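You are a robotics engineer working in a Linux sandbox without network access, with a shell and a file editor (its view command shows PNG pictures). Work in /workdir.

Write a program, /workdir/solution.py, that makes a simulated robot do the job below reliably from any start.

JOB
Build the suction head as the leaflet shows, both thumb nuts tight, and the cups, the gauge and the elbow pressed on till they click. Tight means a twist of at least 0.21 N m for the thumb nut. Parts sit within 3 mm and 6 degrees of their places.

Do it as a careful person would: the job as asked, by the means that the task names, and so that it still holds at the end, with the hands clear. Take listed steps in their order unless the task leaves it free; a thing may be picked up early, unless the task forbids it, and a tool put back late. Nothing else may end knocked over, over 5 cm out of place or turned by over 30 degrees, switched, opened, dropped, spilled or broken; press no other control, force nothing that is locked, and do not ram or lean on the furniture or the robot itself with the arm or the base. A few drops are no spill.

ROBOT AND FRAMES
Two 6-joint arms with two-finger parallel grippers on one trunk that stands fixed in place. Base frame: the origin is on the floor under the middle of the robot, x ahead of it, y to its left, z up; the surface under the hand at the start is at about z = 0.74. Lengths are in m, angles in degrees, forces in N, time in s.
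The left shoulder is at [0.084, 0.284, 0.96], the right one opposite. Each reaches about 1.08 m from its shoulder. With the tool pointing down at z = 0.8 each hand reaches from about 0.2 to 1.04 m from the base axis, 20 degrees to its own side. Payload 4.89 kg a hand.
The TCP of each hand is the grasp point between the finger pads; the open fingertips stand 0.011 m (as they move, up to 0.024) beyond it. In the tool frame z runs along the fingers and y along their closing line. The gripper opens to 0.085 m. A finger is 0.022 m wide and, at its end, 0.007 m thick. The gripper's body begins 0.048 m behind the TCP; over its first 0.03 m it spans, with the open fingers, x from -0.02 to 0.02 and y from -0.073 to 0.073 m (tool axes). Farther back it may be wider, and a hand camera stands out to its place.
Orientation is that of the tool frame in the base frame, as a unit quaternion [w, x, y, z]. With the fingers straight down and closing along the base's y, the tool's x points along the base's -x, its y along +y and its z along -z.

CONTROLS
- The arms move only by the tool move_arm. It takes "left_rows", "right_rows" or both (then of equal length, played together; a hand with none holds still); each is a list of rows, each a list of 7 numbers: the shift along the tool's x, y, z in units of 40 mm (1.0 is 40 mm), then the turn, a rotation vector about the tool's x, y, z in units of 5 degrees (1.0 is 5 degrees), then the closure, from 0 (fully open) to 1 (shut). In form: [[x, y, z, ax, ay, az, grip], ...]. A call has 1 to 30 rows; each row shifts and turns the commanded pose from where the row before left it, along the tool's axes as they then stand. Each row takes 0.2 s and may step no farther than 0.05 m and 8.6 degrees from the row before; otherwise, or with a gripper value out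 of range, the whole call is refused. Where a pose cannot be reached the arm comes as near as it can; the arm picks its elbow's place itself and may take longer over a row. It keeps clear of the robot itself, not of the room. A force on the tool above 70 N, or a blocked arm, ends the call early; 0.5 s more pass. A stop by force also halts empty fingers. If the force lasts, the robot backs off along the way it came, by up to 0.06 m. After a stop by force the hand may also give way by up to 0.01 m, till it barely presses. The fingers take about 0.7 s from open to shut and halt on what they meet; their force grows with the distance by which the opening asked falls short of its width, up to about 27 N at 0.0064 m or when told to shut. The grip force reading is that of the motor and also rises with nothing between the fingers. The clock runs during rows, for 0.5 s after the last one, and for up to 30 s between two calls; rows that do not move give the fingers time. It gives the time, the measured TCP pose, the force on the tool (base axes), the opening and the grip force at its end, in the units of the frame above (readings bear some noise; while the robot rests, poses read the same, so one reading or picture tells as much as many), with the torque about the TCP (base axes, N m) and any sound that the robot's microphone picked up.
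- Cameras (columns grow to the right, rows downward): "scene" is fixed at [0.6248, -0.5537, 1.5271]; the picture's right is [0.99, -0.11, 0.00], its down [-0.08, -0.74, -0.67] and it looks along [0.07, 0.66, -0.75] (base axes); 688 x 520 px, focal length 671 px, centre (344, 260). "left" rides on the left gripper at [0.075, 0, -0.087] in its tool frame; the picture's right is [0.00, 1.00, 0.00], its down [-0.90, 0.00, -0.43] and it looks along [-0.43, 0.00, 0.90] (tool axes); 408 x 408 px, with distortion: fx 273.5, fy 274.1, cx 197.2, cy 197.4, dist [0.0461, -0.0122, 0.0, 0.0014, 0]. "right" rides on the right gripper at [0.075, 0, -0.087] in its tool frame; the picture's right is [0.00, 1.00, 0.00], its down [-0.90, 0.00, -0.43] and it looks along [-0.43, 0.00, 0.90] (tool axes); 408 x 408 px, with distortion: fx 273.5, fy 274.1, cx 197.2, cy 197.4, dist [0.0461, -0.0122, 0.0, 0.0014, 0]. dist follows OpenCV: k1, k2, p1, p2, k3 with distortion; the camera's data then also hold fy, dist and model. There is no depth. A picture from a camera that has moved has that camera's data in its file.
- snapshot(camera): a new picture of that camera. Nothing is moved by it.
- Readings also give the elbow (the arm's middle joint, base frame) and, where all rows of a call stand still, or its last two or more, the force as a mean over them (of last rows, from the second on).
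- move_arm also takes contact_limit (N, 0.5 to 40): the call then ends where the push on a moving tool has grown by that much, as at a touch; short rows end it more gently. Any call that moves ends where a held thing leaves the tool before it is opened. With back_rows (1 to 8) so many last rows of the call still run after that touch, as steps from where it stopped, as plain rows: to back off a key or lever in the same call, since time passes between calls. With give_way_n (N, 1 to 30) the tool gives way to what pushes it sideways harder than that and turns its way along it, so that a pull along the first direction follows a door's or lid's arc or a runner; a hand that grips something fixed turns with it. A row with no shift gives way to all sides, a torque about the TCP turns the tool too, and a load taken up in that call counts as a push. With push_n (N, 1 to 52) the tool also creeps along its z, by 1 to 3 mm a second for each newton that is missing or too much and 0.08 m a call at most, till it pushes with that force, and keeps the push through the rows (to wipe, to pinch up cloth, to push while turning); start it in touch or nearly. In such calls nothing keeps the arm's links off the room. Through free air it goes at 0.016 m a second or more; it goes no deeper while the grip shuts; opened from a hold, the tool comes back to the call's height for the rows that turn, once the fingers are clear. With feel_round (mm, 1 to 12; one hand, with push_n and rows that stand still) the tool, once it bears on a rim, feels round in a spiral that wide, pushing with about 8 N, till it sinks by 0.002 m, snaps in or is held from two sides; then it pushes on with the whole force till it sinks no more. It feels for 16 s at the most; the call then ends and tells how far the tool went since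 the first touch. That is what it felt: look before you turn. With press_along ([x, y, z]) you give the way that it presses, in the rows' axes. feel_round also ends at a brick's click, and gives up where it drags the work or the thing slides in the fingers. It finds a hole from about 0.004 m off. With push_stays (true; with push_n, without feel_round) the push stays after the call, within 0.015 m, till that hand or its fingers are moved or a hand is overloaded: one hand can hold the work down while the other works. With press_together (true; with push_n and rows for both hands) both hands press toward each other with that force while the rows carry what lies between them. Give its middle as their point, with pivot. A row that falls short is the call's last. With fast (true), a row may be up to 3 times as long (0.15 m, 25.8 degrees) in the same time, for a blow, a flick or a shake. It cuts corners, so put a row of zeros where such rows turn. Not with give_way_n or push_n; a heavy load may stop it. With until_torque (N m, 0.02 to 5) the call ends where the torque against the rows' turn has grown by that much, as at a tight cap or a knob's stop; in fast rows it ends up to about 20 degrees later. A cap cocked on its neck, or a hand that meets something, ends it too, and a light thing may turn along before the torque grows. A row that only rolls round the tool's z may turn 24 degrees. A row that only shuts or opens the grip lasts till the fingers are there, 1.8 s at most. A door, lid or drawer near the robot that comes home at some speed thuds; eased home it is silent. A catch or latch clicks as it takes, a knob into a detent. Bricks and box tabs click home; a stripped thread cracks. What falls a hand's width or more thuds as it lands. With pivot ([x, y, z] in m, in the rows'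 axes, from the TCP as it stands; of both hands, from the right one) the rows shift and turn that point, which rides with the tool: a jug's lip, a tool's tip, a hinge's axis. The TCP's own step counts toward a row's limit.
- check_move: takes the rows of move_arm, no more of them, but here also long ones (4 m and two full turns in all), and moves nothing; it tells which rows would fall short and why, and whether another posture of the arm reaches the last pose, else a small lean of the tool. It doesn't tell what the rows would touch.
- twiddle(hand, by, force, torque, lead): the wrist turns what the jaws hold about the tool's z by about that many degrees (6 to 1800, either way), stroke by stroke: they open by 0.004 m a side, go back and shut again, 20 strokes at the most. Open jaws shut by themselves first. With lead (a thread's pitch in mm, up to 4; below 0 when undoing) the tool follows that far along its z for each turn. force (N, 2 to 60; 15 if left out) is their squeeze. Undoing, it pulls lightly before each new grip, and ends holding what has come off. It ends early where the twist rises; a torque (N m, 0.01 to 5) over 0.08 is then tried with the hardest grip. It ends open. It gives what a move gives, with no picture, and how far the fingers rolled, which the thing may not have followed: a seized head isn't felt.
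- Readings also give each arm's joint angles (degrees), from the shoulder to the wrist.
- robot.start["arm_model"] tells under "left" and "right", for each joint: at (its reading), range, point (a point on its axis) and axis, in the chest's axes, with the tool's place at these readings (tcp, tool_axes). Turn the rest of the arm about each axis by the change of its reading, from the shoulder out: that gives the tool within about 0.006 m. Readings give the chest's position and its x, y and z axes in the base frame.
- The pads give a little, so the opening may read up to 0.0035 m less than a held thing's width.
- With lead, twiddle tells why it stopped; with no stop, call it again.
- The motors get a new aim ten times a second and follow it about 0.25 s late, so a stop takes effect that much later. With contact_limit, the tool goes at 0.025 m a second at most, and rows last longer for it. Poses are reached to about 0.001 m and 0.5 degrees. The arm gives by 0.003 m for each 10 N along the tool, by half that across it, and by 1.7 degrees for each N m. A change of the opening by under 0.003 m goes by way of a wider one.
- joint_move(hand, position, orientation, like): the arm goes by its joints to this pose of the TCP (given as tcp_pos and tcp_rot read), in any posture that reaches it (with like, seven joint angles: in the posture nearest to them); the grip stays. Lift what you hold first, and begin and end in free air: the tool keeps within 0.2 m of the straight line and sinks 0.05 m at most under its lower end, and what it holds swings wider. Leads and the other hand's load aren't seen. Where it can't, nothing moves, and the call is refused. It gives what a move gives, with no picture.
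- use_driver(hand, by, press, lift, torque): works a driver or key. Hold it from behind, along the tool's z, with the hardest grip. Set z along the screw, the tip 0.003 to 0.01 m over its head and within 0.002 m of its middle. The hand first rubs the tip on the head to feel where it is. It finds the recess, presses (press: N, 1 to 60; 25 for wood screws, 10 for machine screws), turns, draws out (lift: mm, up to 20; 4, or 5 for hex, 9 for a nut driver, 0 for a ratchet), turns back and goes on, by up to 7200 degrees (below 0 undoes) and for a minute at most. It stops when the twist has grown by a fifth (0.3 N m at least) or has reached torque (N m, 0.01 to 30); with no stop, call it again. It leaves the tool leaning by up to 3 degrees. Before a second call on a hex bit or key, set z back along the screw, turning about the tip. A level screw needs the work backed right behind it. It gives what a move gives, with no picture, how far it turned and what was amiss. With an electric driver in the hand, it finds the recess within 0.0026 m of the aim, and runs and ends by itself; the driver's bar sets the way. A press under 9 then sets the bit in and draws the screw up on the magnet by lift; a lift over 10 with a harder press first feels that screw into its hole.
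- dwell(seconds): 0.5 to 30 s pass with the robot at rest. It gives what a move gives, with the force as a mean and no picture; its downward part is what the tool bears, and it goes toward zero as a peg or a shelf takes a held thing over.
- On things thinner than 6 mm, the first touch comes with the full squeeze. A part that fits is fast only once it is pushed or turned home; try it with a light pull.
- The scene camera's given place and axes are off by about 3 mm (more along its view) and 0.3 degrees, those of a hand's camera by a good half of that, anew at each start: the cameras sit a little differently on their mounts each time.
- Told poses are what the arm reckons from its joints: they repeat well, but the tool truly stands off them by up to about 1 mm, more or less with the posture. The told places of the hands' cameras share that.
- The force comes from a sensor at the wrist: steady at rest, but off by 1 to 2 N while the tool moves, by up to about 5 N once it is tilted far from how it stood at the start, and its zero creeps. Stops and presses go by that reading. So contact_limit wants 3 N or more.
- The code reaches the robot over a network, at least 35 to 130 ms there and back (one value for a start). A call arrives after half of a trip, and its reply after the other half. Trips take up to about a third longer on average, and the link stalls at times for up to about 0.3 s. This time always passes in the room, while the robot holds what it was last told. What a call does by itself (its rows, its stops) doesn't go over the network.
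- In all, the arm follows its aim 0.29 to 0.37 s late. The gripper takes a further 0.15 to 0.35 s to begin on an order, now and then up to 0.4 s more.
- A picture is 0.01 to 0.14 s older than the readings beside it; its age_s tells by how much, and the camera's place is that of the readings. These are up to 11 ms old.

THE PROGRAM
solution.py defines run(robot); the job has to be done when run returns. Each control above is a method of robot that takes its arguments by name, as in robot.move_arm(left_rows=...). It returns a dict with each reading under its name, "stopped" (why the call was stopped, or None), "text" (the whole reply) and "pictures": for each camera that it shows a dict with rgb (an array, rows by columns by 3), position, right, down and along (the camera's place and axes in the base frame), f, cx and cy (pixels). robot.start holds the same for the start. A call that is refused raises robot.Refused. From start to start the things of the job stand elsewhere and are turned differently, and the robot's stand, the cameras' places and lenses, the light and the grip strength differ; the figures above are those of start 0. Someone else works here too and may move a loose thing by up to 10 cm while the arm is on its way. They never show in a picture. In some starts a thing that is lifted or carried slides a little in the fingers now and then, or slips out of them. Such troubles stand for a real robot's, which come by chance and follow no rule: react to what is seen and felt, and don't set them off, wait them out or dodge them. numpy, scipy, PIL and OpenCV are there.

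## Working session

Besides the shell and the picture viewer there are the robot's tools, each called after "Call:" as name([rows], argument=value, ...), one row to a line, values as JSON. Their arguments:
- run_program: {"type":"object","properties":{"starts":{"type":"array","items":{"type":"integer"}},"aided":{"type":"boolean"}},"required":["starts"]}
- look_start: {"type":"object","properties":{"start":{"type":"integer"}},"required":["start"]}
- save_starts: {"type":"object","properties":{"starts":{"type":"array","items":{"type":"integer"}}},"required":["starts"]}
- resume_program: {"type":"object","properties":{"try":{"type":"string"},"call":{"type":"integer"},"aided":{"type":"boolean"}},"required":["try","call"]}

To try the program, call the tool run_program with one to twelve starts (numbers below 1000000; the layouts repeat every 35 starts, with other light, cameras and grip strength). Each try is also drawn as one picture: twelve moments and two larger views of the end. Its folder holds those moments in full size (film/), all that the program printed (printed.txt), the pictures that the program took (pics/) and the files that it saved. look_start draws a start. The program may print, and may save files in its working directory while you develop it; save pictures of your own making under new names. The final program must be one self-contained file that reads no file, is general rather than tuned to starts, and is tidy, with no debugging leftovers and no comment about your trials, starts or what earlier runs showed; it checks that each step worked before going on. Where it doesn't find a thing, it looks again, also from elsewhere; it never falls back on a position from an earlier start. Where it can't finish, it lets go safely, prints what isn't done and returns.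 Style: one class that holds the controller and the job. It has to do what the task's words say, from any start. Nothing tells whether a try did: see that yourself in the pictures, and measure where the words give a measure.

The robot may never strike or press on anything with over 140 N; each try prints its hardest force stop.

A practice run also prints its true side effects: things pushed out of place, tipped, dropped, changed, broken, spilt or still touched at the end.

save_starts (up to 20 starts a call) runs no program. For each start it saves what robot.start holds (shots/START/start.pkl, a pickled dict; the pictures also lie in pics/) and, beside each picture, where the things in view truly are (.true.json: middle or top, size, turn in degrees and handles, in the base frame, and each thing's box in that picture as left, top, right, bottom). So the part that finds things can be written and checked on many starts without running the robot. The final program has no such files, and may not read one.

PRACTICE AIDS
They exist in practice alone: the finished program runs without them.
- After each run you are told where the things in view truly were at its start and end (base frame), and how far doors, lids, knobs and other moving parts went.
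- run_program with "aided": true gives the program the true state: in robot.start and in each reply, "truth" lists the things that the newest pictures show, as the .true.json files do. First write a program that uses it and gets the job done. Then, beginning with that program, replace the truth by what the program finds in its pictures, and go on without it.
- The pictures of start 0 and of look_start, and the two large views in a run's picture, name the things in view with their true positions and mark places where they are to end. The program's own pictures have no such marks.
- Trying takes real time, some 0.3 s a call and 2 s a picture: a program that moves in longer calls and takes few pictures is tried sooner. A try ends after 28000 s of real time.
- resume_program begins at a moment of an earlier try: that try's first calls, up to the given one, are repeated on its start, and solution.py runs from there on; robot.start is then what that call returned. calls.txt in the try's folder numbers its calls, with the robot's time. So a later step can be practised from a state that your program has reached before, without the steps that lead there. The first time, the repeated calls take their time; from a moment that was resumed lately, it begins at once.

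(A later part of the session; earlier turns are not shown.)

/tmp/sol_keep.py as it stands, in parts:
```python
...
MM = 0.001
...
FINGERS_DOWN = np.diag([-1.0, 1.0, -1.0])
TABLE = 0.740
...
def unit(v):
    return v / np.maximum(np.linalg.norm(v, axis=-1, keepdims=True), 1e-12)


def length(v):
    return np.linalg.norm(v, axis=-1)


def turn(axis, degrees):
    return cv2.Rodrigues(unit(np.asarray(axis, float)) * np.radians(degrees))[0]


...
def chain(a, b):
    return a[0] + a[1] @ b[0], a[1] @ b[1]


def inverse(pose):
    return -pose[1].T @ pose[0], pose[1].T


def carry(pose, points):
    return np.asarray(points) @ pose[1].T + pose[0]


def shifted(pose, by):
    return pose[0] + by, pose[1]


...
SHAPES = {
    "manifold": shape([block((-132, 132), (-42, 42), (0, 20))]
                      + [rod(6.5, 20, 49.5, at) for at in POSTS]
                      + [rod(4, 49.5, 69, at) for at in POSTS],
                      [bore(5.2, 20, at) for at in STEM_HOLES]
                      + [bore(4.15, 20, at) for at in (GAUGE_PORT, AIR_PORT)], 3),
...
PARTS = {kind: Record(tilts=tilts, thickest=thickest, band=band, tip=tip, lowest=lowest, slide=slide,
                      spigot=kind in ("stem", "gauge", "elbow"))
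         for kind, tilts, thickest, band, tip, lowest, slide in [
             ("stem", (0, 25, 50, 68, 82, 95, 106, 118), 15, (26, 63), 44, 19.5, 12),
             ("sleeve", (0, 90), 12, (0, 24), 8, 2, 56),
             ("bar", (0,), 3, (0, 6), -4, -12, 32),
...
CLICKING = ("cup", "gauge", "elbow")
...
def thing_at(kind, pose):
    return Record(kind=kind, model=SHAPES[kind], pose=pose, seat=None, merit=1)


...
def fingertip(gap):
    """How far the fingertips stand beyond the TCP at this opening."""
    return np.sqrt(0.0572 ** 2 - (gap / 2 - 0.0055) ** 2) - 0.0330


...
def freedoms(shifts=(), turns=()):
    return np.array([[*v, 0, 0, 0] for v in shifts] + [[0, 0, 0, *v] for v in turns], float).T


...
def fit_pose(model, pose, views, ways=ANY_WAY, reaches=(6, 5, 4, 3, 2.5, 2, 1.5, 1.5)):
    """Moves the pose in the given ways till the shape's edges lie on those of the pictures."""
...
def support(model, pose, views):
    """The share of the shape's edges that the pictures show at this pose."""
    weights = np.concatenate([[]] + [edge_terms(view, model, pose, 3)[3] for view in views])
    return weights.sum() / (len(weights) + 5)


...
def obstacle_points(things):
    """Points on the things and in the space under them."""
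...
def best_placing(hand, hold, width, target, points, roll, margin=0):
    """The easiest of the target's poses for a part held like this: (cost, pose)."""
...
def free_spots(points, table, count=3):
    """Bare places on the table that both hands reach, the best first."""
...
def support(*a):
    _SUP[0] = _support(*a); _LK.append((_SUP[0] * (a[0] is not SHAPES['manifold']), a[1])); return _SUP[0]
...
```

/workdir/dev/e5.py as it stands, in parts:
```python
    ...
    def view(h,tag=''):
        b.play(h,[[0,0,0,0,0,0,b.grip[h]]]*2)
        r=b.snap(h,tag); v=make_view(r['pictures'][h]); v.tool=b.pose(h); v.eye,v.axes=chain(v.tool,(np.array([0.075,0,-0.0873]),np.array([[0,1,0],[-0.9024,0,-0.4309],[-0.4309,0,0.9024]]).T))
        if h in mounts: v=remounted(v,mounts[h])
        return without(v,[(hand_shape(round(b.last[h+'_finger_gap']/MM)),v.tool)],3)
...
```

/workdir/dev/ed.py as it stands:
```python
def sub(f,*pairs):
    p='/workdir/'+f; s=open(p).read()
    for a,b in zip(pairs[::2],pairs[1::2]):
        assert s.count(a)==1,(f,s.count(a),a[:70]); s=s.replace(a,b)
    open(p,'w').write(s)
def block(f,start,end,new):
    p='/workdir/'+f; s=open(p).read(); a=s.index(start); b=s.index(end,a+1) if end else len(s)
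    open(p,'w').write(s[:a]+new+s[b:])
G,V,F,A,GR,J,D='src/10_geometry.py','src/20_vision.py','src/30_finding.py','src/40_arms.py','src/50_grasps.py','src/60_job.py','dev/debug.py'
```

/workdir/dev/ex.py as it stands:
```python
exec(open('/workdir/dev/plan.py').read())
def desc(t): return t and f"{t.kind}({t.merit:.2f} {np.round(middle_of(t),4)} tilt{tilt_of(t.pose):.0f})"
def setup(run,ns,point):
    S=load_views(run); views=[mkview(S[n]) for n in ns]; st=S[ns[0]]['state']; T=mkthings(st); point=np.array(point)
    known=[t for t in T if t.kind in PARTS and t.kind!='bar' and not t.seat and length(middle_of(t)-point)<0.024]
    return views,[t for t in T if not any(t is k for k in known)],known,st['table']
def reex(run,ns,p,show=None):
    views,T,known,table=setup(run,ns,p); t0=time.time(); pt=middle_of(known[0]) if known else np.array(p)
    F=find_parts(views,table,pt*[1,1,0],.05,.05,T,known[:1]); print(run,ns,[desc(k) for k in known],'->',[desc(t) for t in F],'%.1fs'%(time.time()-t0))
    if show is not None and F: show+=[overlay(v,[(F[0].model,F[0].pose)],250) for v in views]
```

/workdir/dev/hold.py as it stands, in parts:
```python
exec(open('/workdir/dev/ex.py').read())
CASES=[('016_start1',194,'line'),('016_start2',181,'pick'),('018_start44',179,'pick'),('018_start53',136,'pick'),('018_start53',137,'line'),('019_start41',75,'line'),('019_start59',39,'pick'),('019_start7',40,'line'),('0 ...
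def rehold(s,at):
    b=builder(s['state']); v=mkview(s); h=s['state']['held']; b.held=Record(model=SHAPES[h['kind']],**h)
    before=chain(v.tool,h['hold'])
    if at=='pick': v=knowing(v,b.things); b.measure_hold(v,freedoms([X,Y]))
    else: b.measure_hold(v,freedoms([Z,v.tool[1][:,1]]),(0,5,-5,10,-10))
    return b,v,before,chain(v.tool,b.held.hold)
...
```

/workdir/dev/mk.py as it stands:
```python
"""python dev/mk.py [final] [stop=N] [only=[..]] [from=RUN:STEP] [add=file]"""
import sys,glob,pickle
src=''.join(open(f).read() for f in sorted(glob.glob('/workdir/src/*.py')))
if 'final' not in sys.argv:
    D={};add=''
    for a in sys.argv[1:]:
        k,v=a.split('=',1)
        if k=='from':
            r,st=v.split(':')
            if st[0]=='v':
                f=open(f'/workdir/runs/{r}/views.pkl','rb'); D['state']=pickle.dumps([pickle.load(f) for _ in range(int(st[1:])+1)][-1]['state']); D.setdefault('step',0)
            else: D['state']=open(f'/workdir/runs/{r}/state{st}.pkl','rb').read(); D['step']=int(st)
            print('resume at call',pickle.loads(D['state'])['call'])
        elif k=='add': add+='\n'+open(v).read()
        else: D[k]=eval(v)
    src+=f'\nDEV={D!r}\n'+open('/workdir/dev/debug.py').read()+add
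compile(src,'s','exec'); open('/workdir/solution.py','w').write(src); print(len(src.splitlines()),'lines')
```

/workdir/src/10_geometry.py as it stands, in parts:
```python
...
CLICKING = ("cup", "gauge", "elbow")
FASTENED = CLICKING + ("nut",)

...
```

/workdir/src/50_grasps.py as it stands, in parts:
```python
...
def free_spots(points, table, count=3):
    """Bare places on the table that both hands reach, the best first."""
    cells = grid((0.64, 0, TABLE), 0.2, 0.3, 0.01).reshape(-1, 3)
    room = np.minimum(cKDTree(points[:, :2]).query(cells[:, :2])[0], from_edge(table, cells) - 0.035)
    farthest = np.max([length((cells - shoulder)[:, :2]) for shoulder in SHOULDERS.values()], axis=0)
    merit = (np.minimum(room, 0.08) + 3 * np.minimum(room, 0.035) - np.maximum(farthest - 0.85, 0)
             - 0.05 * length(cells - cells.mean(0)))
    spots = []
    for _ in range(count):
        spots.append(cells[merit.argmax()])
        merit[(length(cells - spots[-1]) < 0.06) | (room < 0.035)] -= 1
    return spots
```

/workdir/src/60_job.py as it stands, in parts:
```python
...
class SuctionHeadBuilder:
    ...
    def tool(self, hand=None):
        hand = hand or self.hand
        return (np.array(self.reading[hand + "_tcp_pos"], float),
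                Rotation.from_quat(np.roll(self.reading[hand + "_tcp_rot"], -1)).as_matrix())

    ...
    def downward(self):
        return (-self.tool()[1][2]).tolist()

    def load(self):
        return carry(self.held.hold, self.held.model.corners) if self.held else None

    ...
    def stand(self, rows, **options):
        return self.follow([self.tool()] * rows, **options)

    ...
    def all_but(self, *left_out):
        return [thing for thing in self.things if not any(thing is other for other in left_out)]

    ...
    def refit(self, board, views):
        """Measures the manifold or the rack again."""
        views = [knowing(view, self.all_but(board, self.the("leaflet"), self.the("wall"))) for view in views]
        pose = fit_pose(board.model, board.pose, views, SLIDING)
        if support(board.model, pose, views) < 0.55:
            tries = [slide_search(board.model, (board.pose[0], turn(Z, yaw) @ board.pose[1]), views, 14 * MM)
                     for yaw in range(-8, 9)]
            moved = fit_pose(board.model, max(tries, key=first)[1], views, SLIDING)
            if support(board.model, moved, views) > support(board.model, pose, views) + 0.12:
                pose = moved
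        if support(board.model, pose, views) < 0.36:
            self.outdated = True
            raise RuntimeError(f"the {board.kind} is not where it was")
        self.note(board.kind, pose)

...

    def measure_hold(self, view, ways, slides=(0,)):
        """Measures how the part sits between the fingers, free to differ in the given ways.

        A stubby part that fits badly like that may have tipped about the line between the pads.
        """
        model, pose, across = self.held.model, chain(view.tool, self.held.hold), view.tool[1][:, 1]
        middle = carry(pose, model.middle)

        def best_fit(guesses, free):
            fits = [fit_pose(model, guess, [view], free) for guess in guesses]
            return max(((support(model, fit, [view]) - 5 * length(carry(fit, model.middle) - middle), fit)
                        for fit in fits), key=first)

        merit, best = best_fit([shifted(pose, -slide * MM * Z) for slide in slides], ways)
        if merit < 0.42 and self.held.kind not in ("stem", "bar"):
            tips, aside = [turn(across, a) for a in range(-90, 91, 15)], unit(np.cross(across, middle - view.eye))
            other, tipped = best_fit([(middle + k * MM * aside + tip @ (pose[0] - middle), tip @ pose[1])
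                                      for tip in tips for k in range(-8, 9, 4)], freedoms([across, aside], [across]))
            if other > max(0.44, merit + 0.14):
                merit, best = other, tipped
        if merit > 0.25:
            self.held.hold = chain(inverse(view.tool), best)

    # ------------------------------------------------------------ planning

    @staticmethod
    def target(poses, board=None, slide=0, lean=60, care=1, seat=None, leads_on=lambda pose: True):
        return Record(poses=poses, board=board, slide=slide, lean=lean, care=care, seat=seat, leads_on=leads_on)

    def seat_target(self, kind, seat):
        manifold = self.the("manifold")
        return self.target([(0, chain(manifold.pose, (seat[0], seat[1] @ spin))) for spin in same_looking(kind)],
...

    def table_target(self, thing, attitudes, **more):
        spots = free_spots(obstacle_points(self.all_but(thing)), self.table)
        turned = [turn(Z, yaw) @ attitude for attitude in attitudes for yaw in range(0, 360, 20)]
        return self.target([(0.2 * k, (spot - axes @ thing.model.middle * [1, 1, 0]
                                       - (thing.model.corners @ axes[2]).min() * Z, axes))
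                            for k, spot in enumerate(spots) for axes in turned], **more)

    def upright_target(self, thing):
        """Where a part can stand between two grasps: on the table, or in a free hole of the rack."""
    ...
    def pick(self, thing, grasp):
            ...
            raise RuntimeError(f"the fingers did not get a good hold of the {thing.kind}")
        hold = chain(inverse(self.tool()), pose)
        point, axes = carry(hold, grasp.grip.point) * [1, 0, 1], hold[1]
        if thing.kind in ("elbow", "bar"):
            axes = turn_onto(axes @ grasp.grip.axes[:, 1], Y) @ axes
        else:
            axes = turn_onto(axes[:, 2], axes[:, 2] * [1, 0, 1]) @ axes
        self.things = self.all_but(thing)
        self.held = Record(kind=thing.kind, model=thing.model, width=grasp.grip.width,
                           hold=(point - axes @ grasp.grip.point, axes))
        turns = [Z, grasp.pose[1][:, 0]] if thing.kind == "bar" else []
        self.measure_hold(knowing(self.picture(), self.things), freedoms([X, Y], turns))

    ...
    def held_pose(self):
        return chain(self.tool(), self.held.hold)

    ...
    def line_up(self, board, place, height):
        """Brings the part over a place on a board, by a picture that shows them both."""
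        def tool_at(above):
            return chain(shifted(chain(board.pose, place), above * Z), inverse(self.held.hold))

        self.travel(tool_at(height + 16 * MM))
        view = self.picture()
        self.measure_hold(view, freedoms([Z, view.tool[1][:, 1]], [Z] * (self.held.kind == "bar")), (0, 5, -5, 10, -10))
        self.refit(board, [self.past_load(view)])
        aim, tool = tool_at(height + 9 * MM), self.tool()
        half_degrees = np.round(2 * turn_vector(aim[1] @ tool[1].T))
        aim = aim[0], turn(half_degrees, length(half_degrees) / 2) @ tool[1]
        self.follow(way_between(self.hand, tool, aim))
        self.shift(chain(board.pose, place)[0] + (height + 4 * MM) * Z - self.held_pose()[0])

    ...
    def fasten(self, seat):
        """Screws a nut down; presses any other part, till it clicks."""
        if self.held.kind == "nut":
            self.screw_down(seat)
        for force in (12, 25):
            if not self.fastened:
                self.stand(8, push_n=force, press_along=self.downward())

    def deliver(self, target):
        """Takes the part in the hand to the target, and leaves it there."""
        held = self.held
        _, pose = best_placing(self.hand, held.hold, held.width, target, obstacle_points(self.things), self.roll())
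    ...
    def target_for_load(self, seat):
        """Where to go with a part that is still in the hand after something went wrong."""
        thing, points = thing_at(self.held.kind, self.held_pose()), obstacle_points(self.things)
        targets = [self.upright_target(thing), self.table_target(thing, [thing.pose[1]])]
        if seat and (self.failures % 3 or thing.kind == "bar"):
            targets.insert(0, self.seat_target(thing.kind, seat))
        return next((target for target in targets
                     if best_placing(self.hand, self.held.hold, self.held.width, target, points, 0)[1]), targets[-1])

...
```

View /workdir/v/a.png

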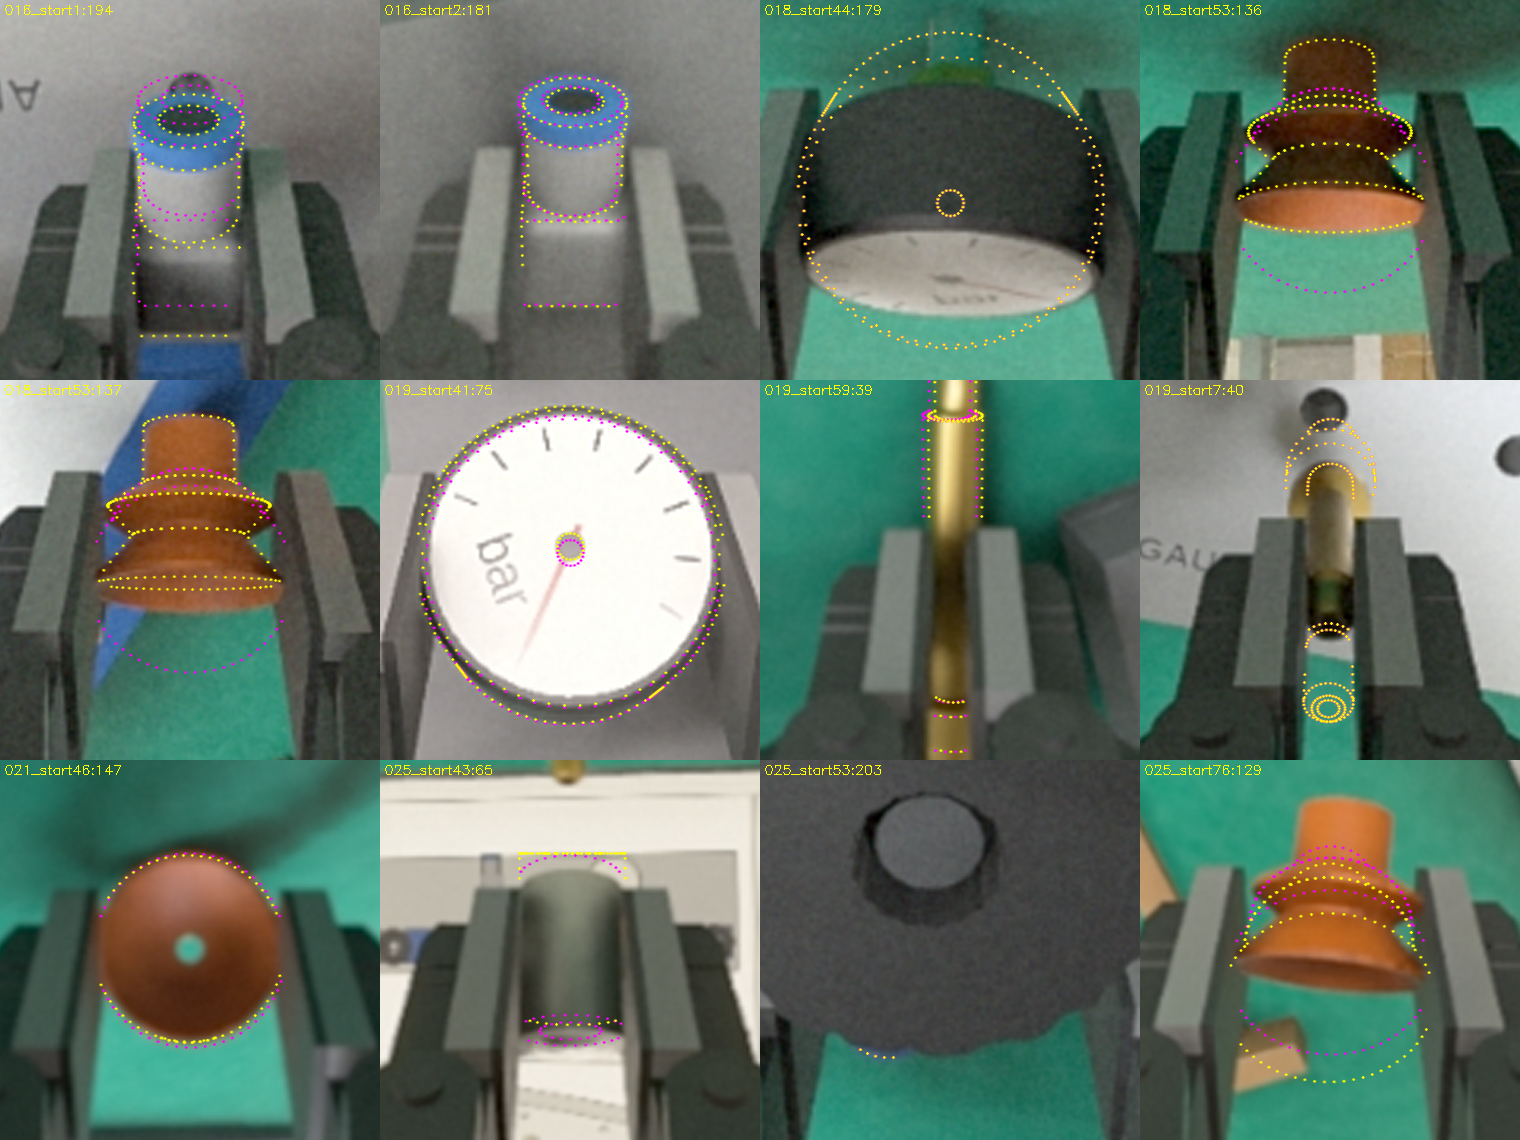

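```bash
cd /workdir && python - <<'EOF'
exec(open('/workdir/dev/ed.py').read())
block(J, '    def measure_hold(self', '    # ------------------------------------------------------------ planning', '''    def measure_hold(self, view, ways, slides=(0,)):
        """Measures how the part sits between the fingers, free to differ in the given ways.

        A stubby part that fits badly like that may have tipped about the line between the pads.
        """
        held = self.held
        pose, across = chain(view.tool, held.hold), view.tool[1][:, 1]
        pivot = carry(pose, held.pivot)

        def best_fit(guesses, free):
            fits = [fit_pose(held.model, guess, [view], free) for guess in guesses]
            return max(((support(held.model, fit, [view]) - 5 * length(carry(fit, held.pivot) - pivot), fit)
                        for fit in fits), key=first)

        merit, best = best_fit([shifted(pose, -slide * MM * Z) for slide in slides], ways)
        if merit < 0.42 and held.kind in STUBBY:
            tips = [turn(across, degrees) for degrees in range(-90, 91, 10)]
            aside = unit(np.cross(across, pivot - view.eye))
            guesses = [(pivot + k * MM * aside + tip @ (pose[0] - pivot), tip @ pose[1])
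                       for tip in tips for k in range(-6, 7, 3)]
            other, tipped = best_fit(guesses, freedoms(EYE, [across]))
            if other > max(0.44, merit + 0.14):
                merit, best = other, tipped
        if merit > 0.25:
            held.hold = chain(inverse(view.tool), best)

''')
sub(J, '''width=grasp.grip.width,
                           hold=(point''', '''width=grasp.grip.width,
                           pivot=grasp.grip.point, hold=(point''')
sub(G, '''FASTENED = CLICKING + ("nut",)''', '''FASTENED = STUBBY = CLICKING + ("nut",)''')
sub('dev/hold.py', "b.held=Record(model=SHAPES[h['kind']],**h)", "b.held=Record(model=SHAPES[h['kind']],**{'pivot':np.mean(PARTS[h['kind']].band)*MM*Z,**h})", "('019_start59',39,'pick')", "('025_start39',126,'line')")
EOF
sed -n '/STEP 12/,/STEP 13/p' runs/025_start39/log.txt | cut -c1-200 | head -24; time OMP_NUM_THREADS=1 python dev/hold.py
```

```text
[424 t723 r1000] == STEP 12 cup
[429 t728 r1005]  examine v123 right cup(0.72 [ 1.0348 -0.3422  0.752 ] tilt0) [ 0.1 -0.5  0. ] new: []
[429 t728 r1006]  move right cost 1.14 lean 15->15 open 0.042 to seat
[434 t738 r1012]   hold v124 d [ 0.04  0.05 -0.01] [-0. -0. -0.] sup 0.66 gap 26.9
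[434 t738 r1012]   picked pres 0.73 [-0.6 -0.9 -0. ] grip 42.0
[437 t743 r1016]   hold v125 d [-0.06  0.06 -0.23] [-0. -0. -0.] sup 0.65 gap 26.9
[437 t743 r1016]   refit v125 manifold [ -7.7  -12.33] -5.85 sup 0.41
[439 t745 r1018]   lined [ 0.25 -0.01 13.94] [0.12 0.   0.01]
[440 t746 r1018]   PROVOKE [-0.5 -1.2  0. ]
[441 t748 r1019]   lowered [-0.75  0.69 -1.66] [-0.1, -1.0, -0.2] 
[442 t750 r1021]    play {'push_n': 12} went [ -0.4   0.  -40.4] F [0.3, -0.4, 0.0] M 0.05  []
[443 t753 r1024]    play {'push_n': 25} went [  1.2   0.2 -21.5] F [0.8, 0.3, 25.2] M 0.02  []
[447 t758 r1034]   refit v126 manifold [ 8.6  -6.82] -0.25 sup 0.62
[449 t761 r1037] TROUBLE v128 pres0.00 RuntimeError: the manifold is not where it was ['install', 'advance', 'inspect', 'refit']
[470 t781 r1091] SURVEY v140 cup:0.59 cup:0.50 cup:0.47 gauge:0.47 elbow:0.42/90 manifold(1.00 [ 0.8196 -0.0652  0.7745] tilt0)
[472 t812 r1105]   refit v140 manifold [ 0.28 -1.03] -0.24 sup 0.77
[474 t815 r1107]   refit v141 manifold [-0.09  0.65] 0.06 sup 0.65
[476 t818 r1110]   refit v142 manifold [-0.13  0.1 ] 0.05 sup 0.67
[476 t818 r1110]  INSPECT v140+3 cup None None False
[476 t818 r1110] TROUBLE v143 pres0.01 RuntimeError: the cup is not on its seat ['install', 'advance']
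[483 t830 r1119]  examine v145 right cup(0.71 [ 0.8896 -0.0567  0.752 ] tilt0) [-0.7  0.5  0. ] new: []
[483 t830 r1119]  move right cost 0.19 lean 0->0 open 0.042 to seat
[488 t837 r1125]   hold v146 d [ 0.38 -0.06 -0.  ] [ 0.  0. -0.] sup 0.71 gap 26.9
[488 t837 r1125]   picked pres 0.83 [-0.6  0.3  0.1] grip 41.8
016_start1 194 elbow line sup 0.21 n125 -> 0.58 n124 [-0.  -0.2  5.7] 0 gap 14.8
016_start2 181 elbow pick sup 0.43 n119 -> 0.54 n127 [-0.5  0.4  0. ] 0 gap 15.2
018_start44 179 gauge pick sup 0.22 n201 -> 0.47 n200 [-7.2 -5.3  0. ] 51 gap 40.0
018_start53 136 cup pick sup 0.30 n97 -> 0.67 n218 [-5.9  2.5 -3.1] 49 gap 26.8
018_start53 137 cup line sup 0.28 n98 -> 0.62 n218 [-3.2  6.   3. ] 49 gap 26.8
019_start41 75 gauge line sup 0.59 n189 -> 0.71 n195 [-0.  -0.1  3.5] 0 gap 39.4Traceback (most recent call last):
  File "/workdir/dev/hold.py", line 12, in <module>
    s=load_views(run)[n]; b,v,p0,p1=rehold(s,at); m=b.held.model
                                    ~~~~~~^^^^^^
  File "/workdir/dev/hold.py", line 4, in rehold
    b=builder(s['state']); v=mkview(s); h=s['state']['held']; b.held=Record(model=SHAPES[h['kind']],**{'pivot':np.mean(PARTS[h['kind']].band)*MM*Z,**h})
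                                                                                         ~^^^^^^^^
TypeError: 'NoneType' object is not subscriptable

real	0m5.786s
user	0m5.648s
sys	0m0.136s
```

View /workdir/v/a.png

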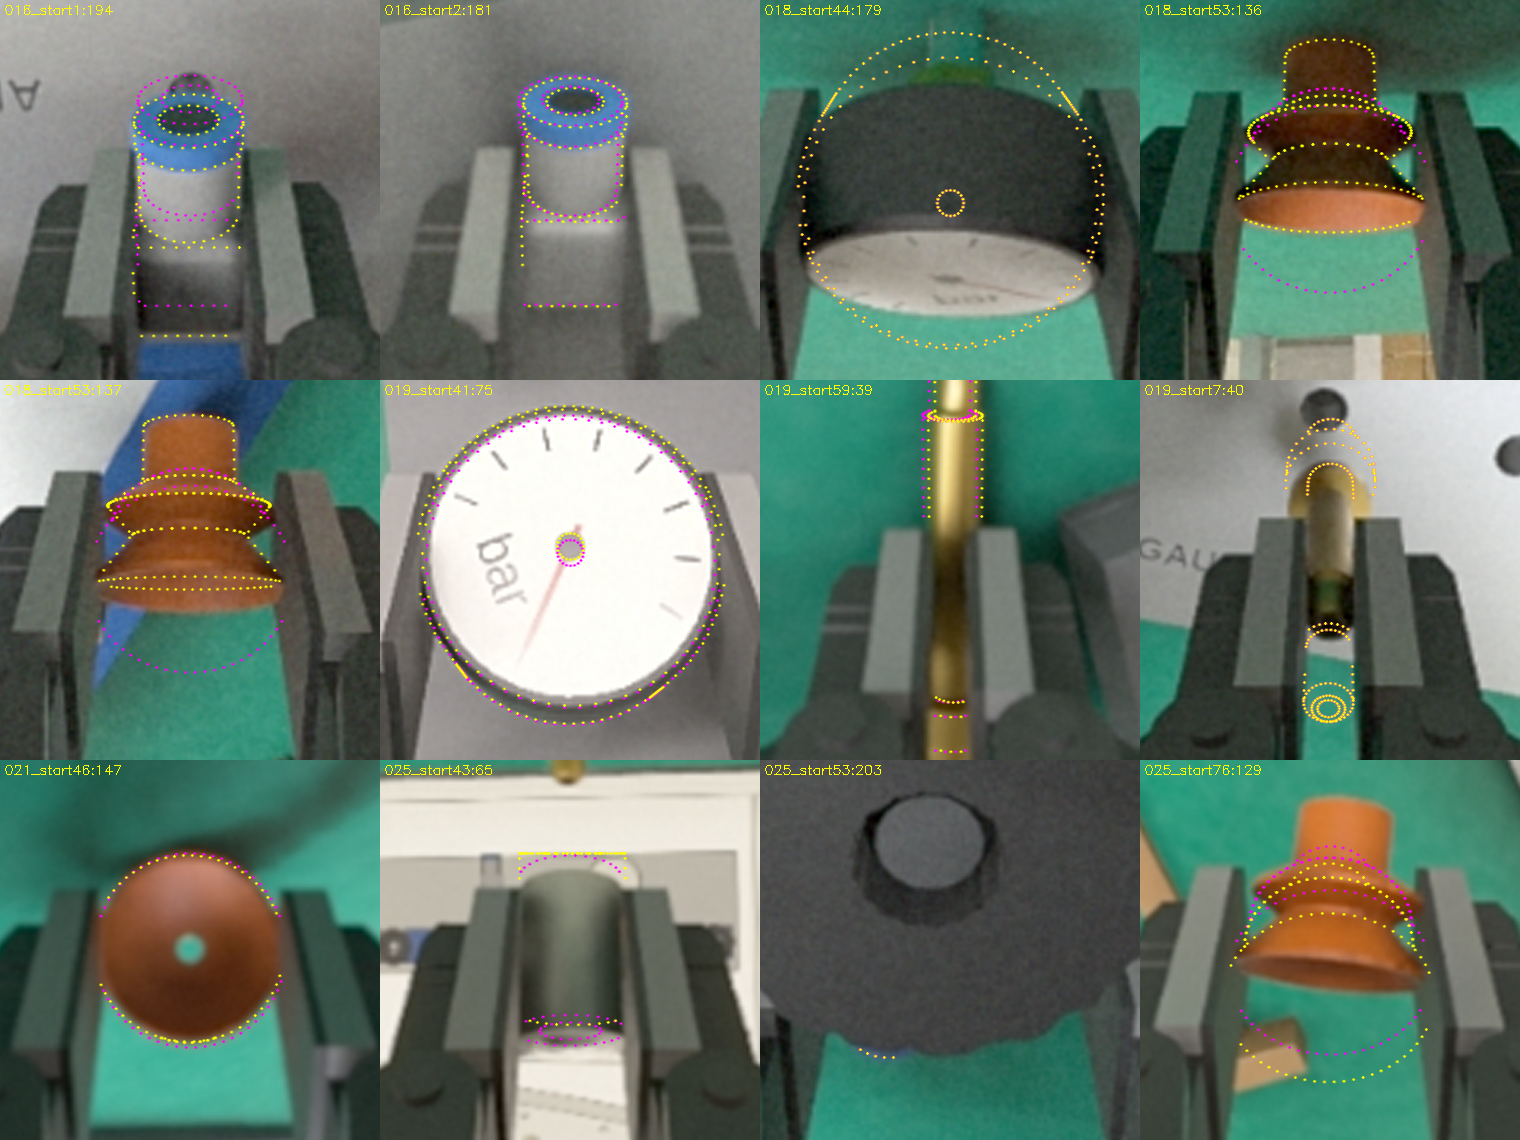

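```bash
cd /workdir && python - <<'EOF'
exec(open('/workdir/dev/ed.py').read())
sub('dev/hold.py', "('025_start39',126,'line')", "('025_start39',125,'line')")
sub(J, '''            if support(board.model, moved, views) > support(board.model, pose, views) + 0.12:
''', '''            if support(board.model, moved, views) > max(0.5, support(board.model, pose, views) + 0.12):
''',
'''        aim = aim[0], turn(half_degrees''', '''        if length(half_degrees) > 12 or length((aim[0] - tool[0])[:2]) > 8 * MM:
            raise RuntimeError(f"the {self.held.kind} or the {board.kind} has shifted")
        aim = aim[0], turn(half_degrees''',
'''                self.stand(8, push_n=force, press_along=self.downward())

''', '''                self.stand(8, push_n=force, press_along=self.downward())
                if self.held_pose()[0][2] < TABLE + seat[0][2] - 12 * MM:
                    raise RuntimeError(f"the {self.held.kind} has missed its seat")

''',
'''    def table_target(self, thing, attitudes, **more):
        spots = free_spots(obstacle_points(self.all_but(thing)), self.table)
''', '''    def table_target(self, thing, attitudes, above=0, **more):
        spots = free_spots(obstacle_points(self.all_but(thing)), self.table) + above * Z
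''',
'''        thing, points = thing_at(self.held.kind, self.held_pose()), obstacle_points(self.things)
        targets = [self.upright_target(thing), self.table_target(thing, [thing.pose[1]])]
''', '''        held, points = self.held, obstacle_points(self.things)
        thing = thing_at(held.kind, self.held_pose())
        tips_beyond = max(0, fingertip(held.width) + 3 * MM - self.load()[:, 2].max())
        targets = [self.upright_target(thing), self.table_target(thing, [thing.pose[1]]),
                   self.table_target(thing, [FINGERS_DOWN @ held.hold[1]], above=tips_beyond)]
''',
'''best_placing(self.hand, self.held.hold, self.held.width, target, points, 0)[1]), targets[-1])''', '''best_placing(self.hand, held.hold, held.width, target, points, 0)[1]), targets[-1])''')
sub(GR, '''        merit[(length(cells - spots[-1]) < 0.06) | (room < 0.035)] -= 1
    return spots''', '''        merit[(length(cells - spots[-1]) < 0.06) | (room < 0.035)] -= 1
    return np.array(spots)''')
EOF
time OMP_NUM_THREADS=1 python dev/hold.py | tail -6; python - <<'EOF'
import cv2
a=cv2.imread('/workdir/v/a.png'); cv2.imwrite('/workdir/v/a.png',cv2.resize(a,None,fx=.7,fy=.7,interpolation=cv2.INTER_AREA))
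EOF
sed -n '/STEP 12/,/STEP 13/p' runs/025_start76/log.txt | cut -c1-200 | head -18;
```

```text
025_start39 125 cup line sup 0.61 n171 -> 0.65 n172 [-0.1  0.   0.2] 0 gap 26.9
019_start7 40 stem line sup 0.21 n193 -> 0.21 n193 [0. 0. 0.] 0 gap 7.7
021_start46 147 cup pick sup 0.33 n51 -> 0.74 n66 [ 0.6 -1.7  1.9] 15 gap 28.0
025_start43 65 sleeve line sup 0.26 n56 -> 0.27 n56 [-0.  -0.3  0.5] 0 gap 15.6
025_start53 203 elbow pick sup 0.24 n5 -> 0.24 n5 [0. 0. 0.] 0 gap 35.9
025_start76 129 cup line sup 0.24 n121 -> 0.32 n125 [ 0.2 -0.1  5.3] 0 gap 27.1
[507 t861 r1223] == STEP 12 cup
[511 t866 r1230]  examine v127 left cup(0.56 [ 0.6071 -0.1638  0.752 ] tilt0) [-0.  -0.6  0. ] new: []
[511 t866 r1231]  move right cost 0.04 lean 0->0 open 0.042 to seat
[518 t882 r1241]   hold v128 d [ 0.26 -0.08  0.  ] [-0.  0.  0.] sup 0.69 gap 27.1
[518 t882 r1241]   picked pres 0.73 [ 0.1 -0.2  0.1] grip 20.3
[521 t886 r1247]   hold v129 d [-0.01 -0.24 -5.31] [ 0.  0. -0.] sup 0.32 gap 27.1
[521 t886 r1247]   refit v129 manifold [-9.92 -0.49] -3.81 sup 0.41
[523 t889 r1249]   lined [-0.2   0.05 13.21] [0.14 0.1  0.4 ]
[524 t890 r1250]   PROVOKE [-0.5 -1.2  0. ]
[525 t892 r1252]   lowered [-0.3  -0.65 -0.49] [-0.4, 0.0, 1.0] 
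[526 t895 r1254]    play {'push_n': 12} went [ -0.1   0.  -35.5] F [0.0, 0.4, 0.0] M 0.01  []
[527 t897 r1258]    play {'push_n': 25} went [  1.4   1.1 -27.3] F [1.3, 2.9, 18.4] M -0.1  []
[531 t902 r1266]   refit v130 manifold [1.71 0.53] 0.18 sup 0.42
[533 t905 r1269] TROUBLE v132 pres0.00 RuntimeError: the manifold is not where it was ['install', 'advance', 'inspect', 'refit']
[554 t925 r1332] SURVEY v144 cup:0.56 gauge:0.54 cup:0.50 elbow:0.48/90 cup:0.44/67 manifold(1.00 [0.6587 0.0048 0.7745] tilt0)
[556 t957 r1351]   refit v144 manifold [-0.59 -0.01] -0.19 sup 0.79
[558 t960 r1353]   refit v145 manifold [-0.02  0.24] 0.03 sup 0.72
[560 t963 r1356]   refit v146 manifold [0.23 0.05] 0.03 sup 0.73
real	0m8.607s
user	0m8.388s
sys	0m0.232s
```

View /workdir/v/a.png

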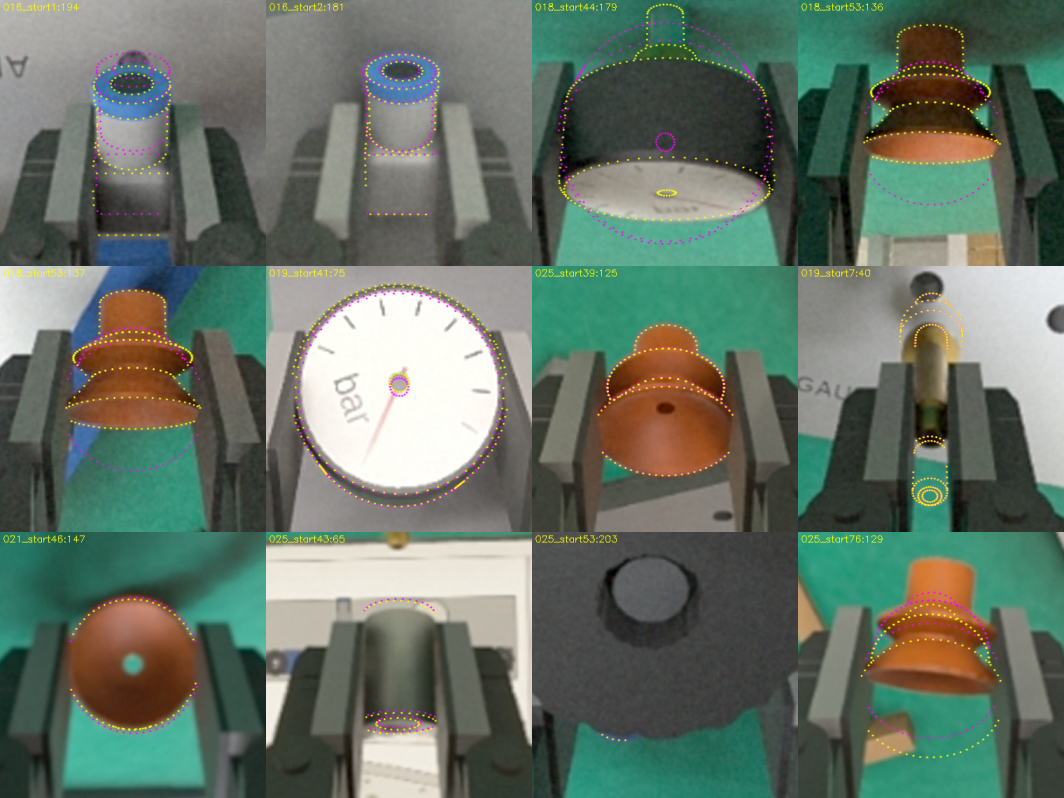

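```bash
cd /workdir && python dev/mk.py && wc -l solution.py src/*.py && ls
```

```text
1836 lines
  1836 solution.py
   226 src/10_geometry.py
   191 src/20_vision.py
   319 src/30_finding.py
   111 src/40_arms.py
   164 src/50_grasps.py
   730 src/60_job.py
  3577 total
dev
pics
runs
shots
solution.py
src
start0
v
```

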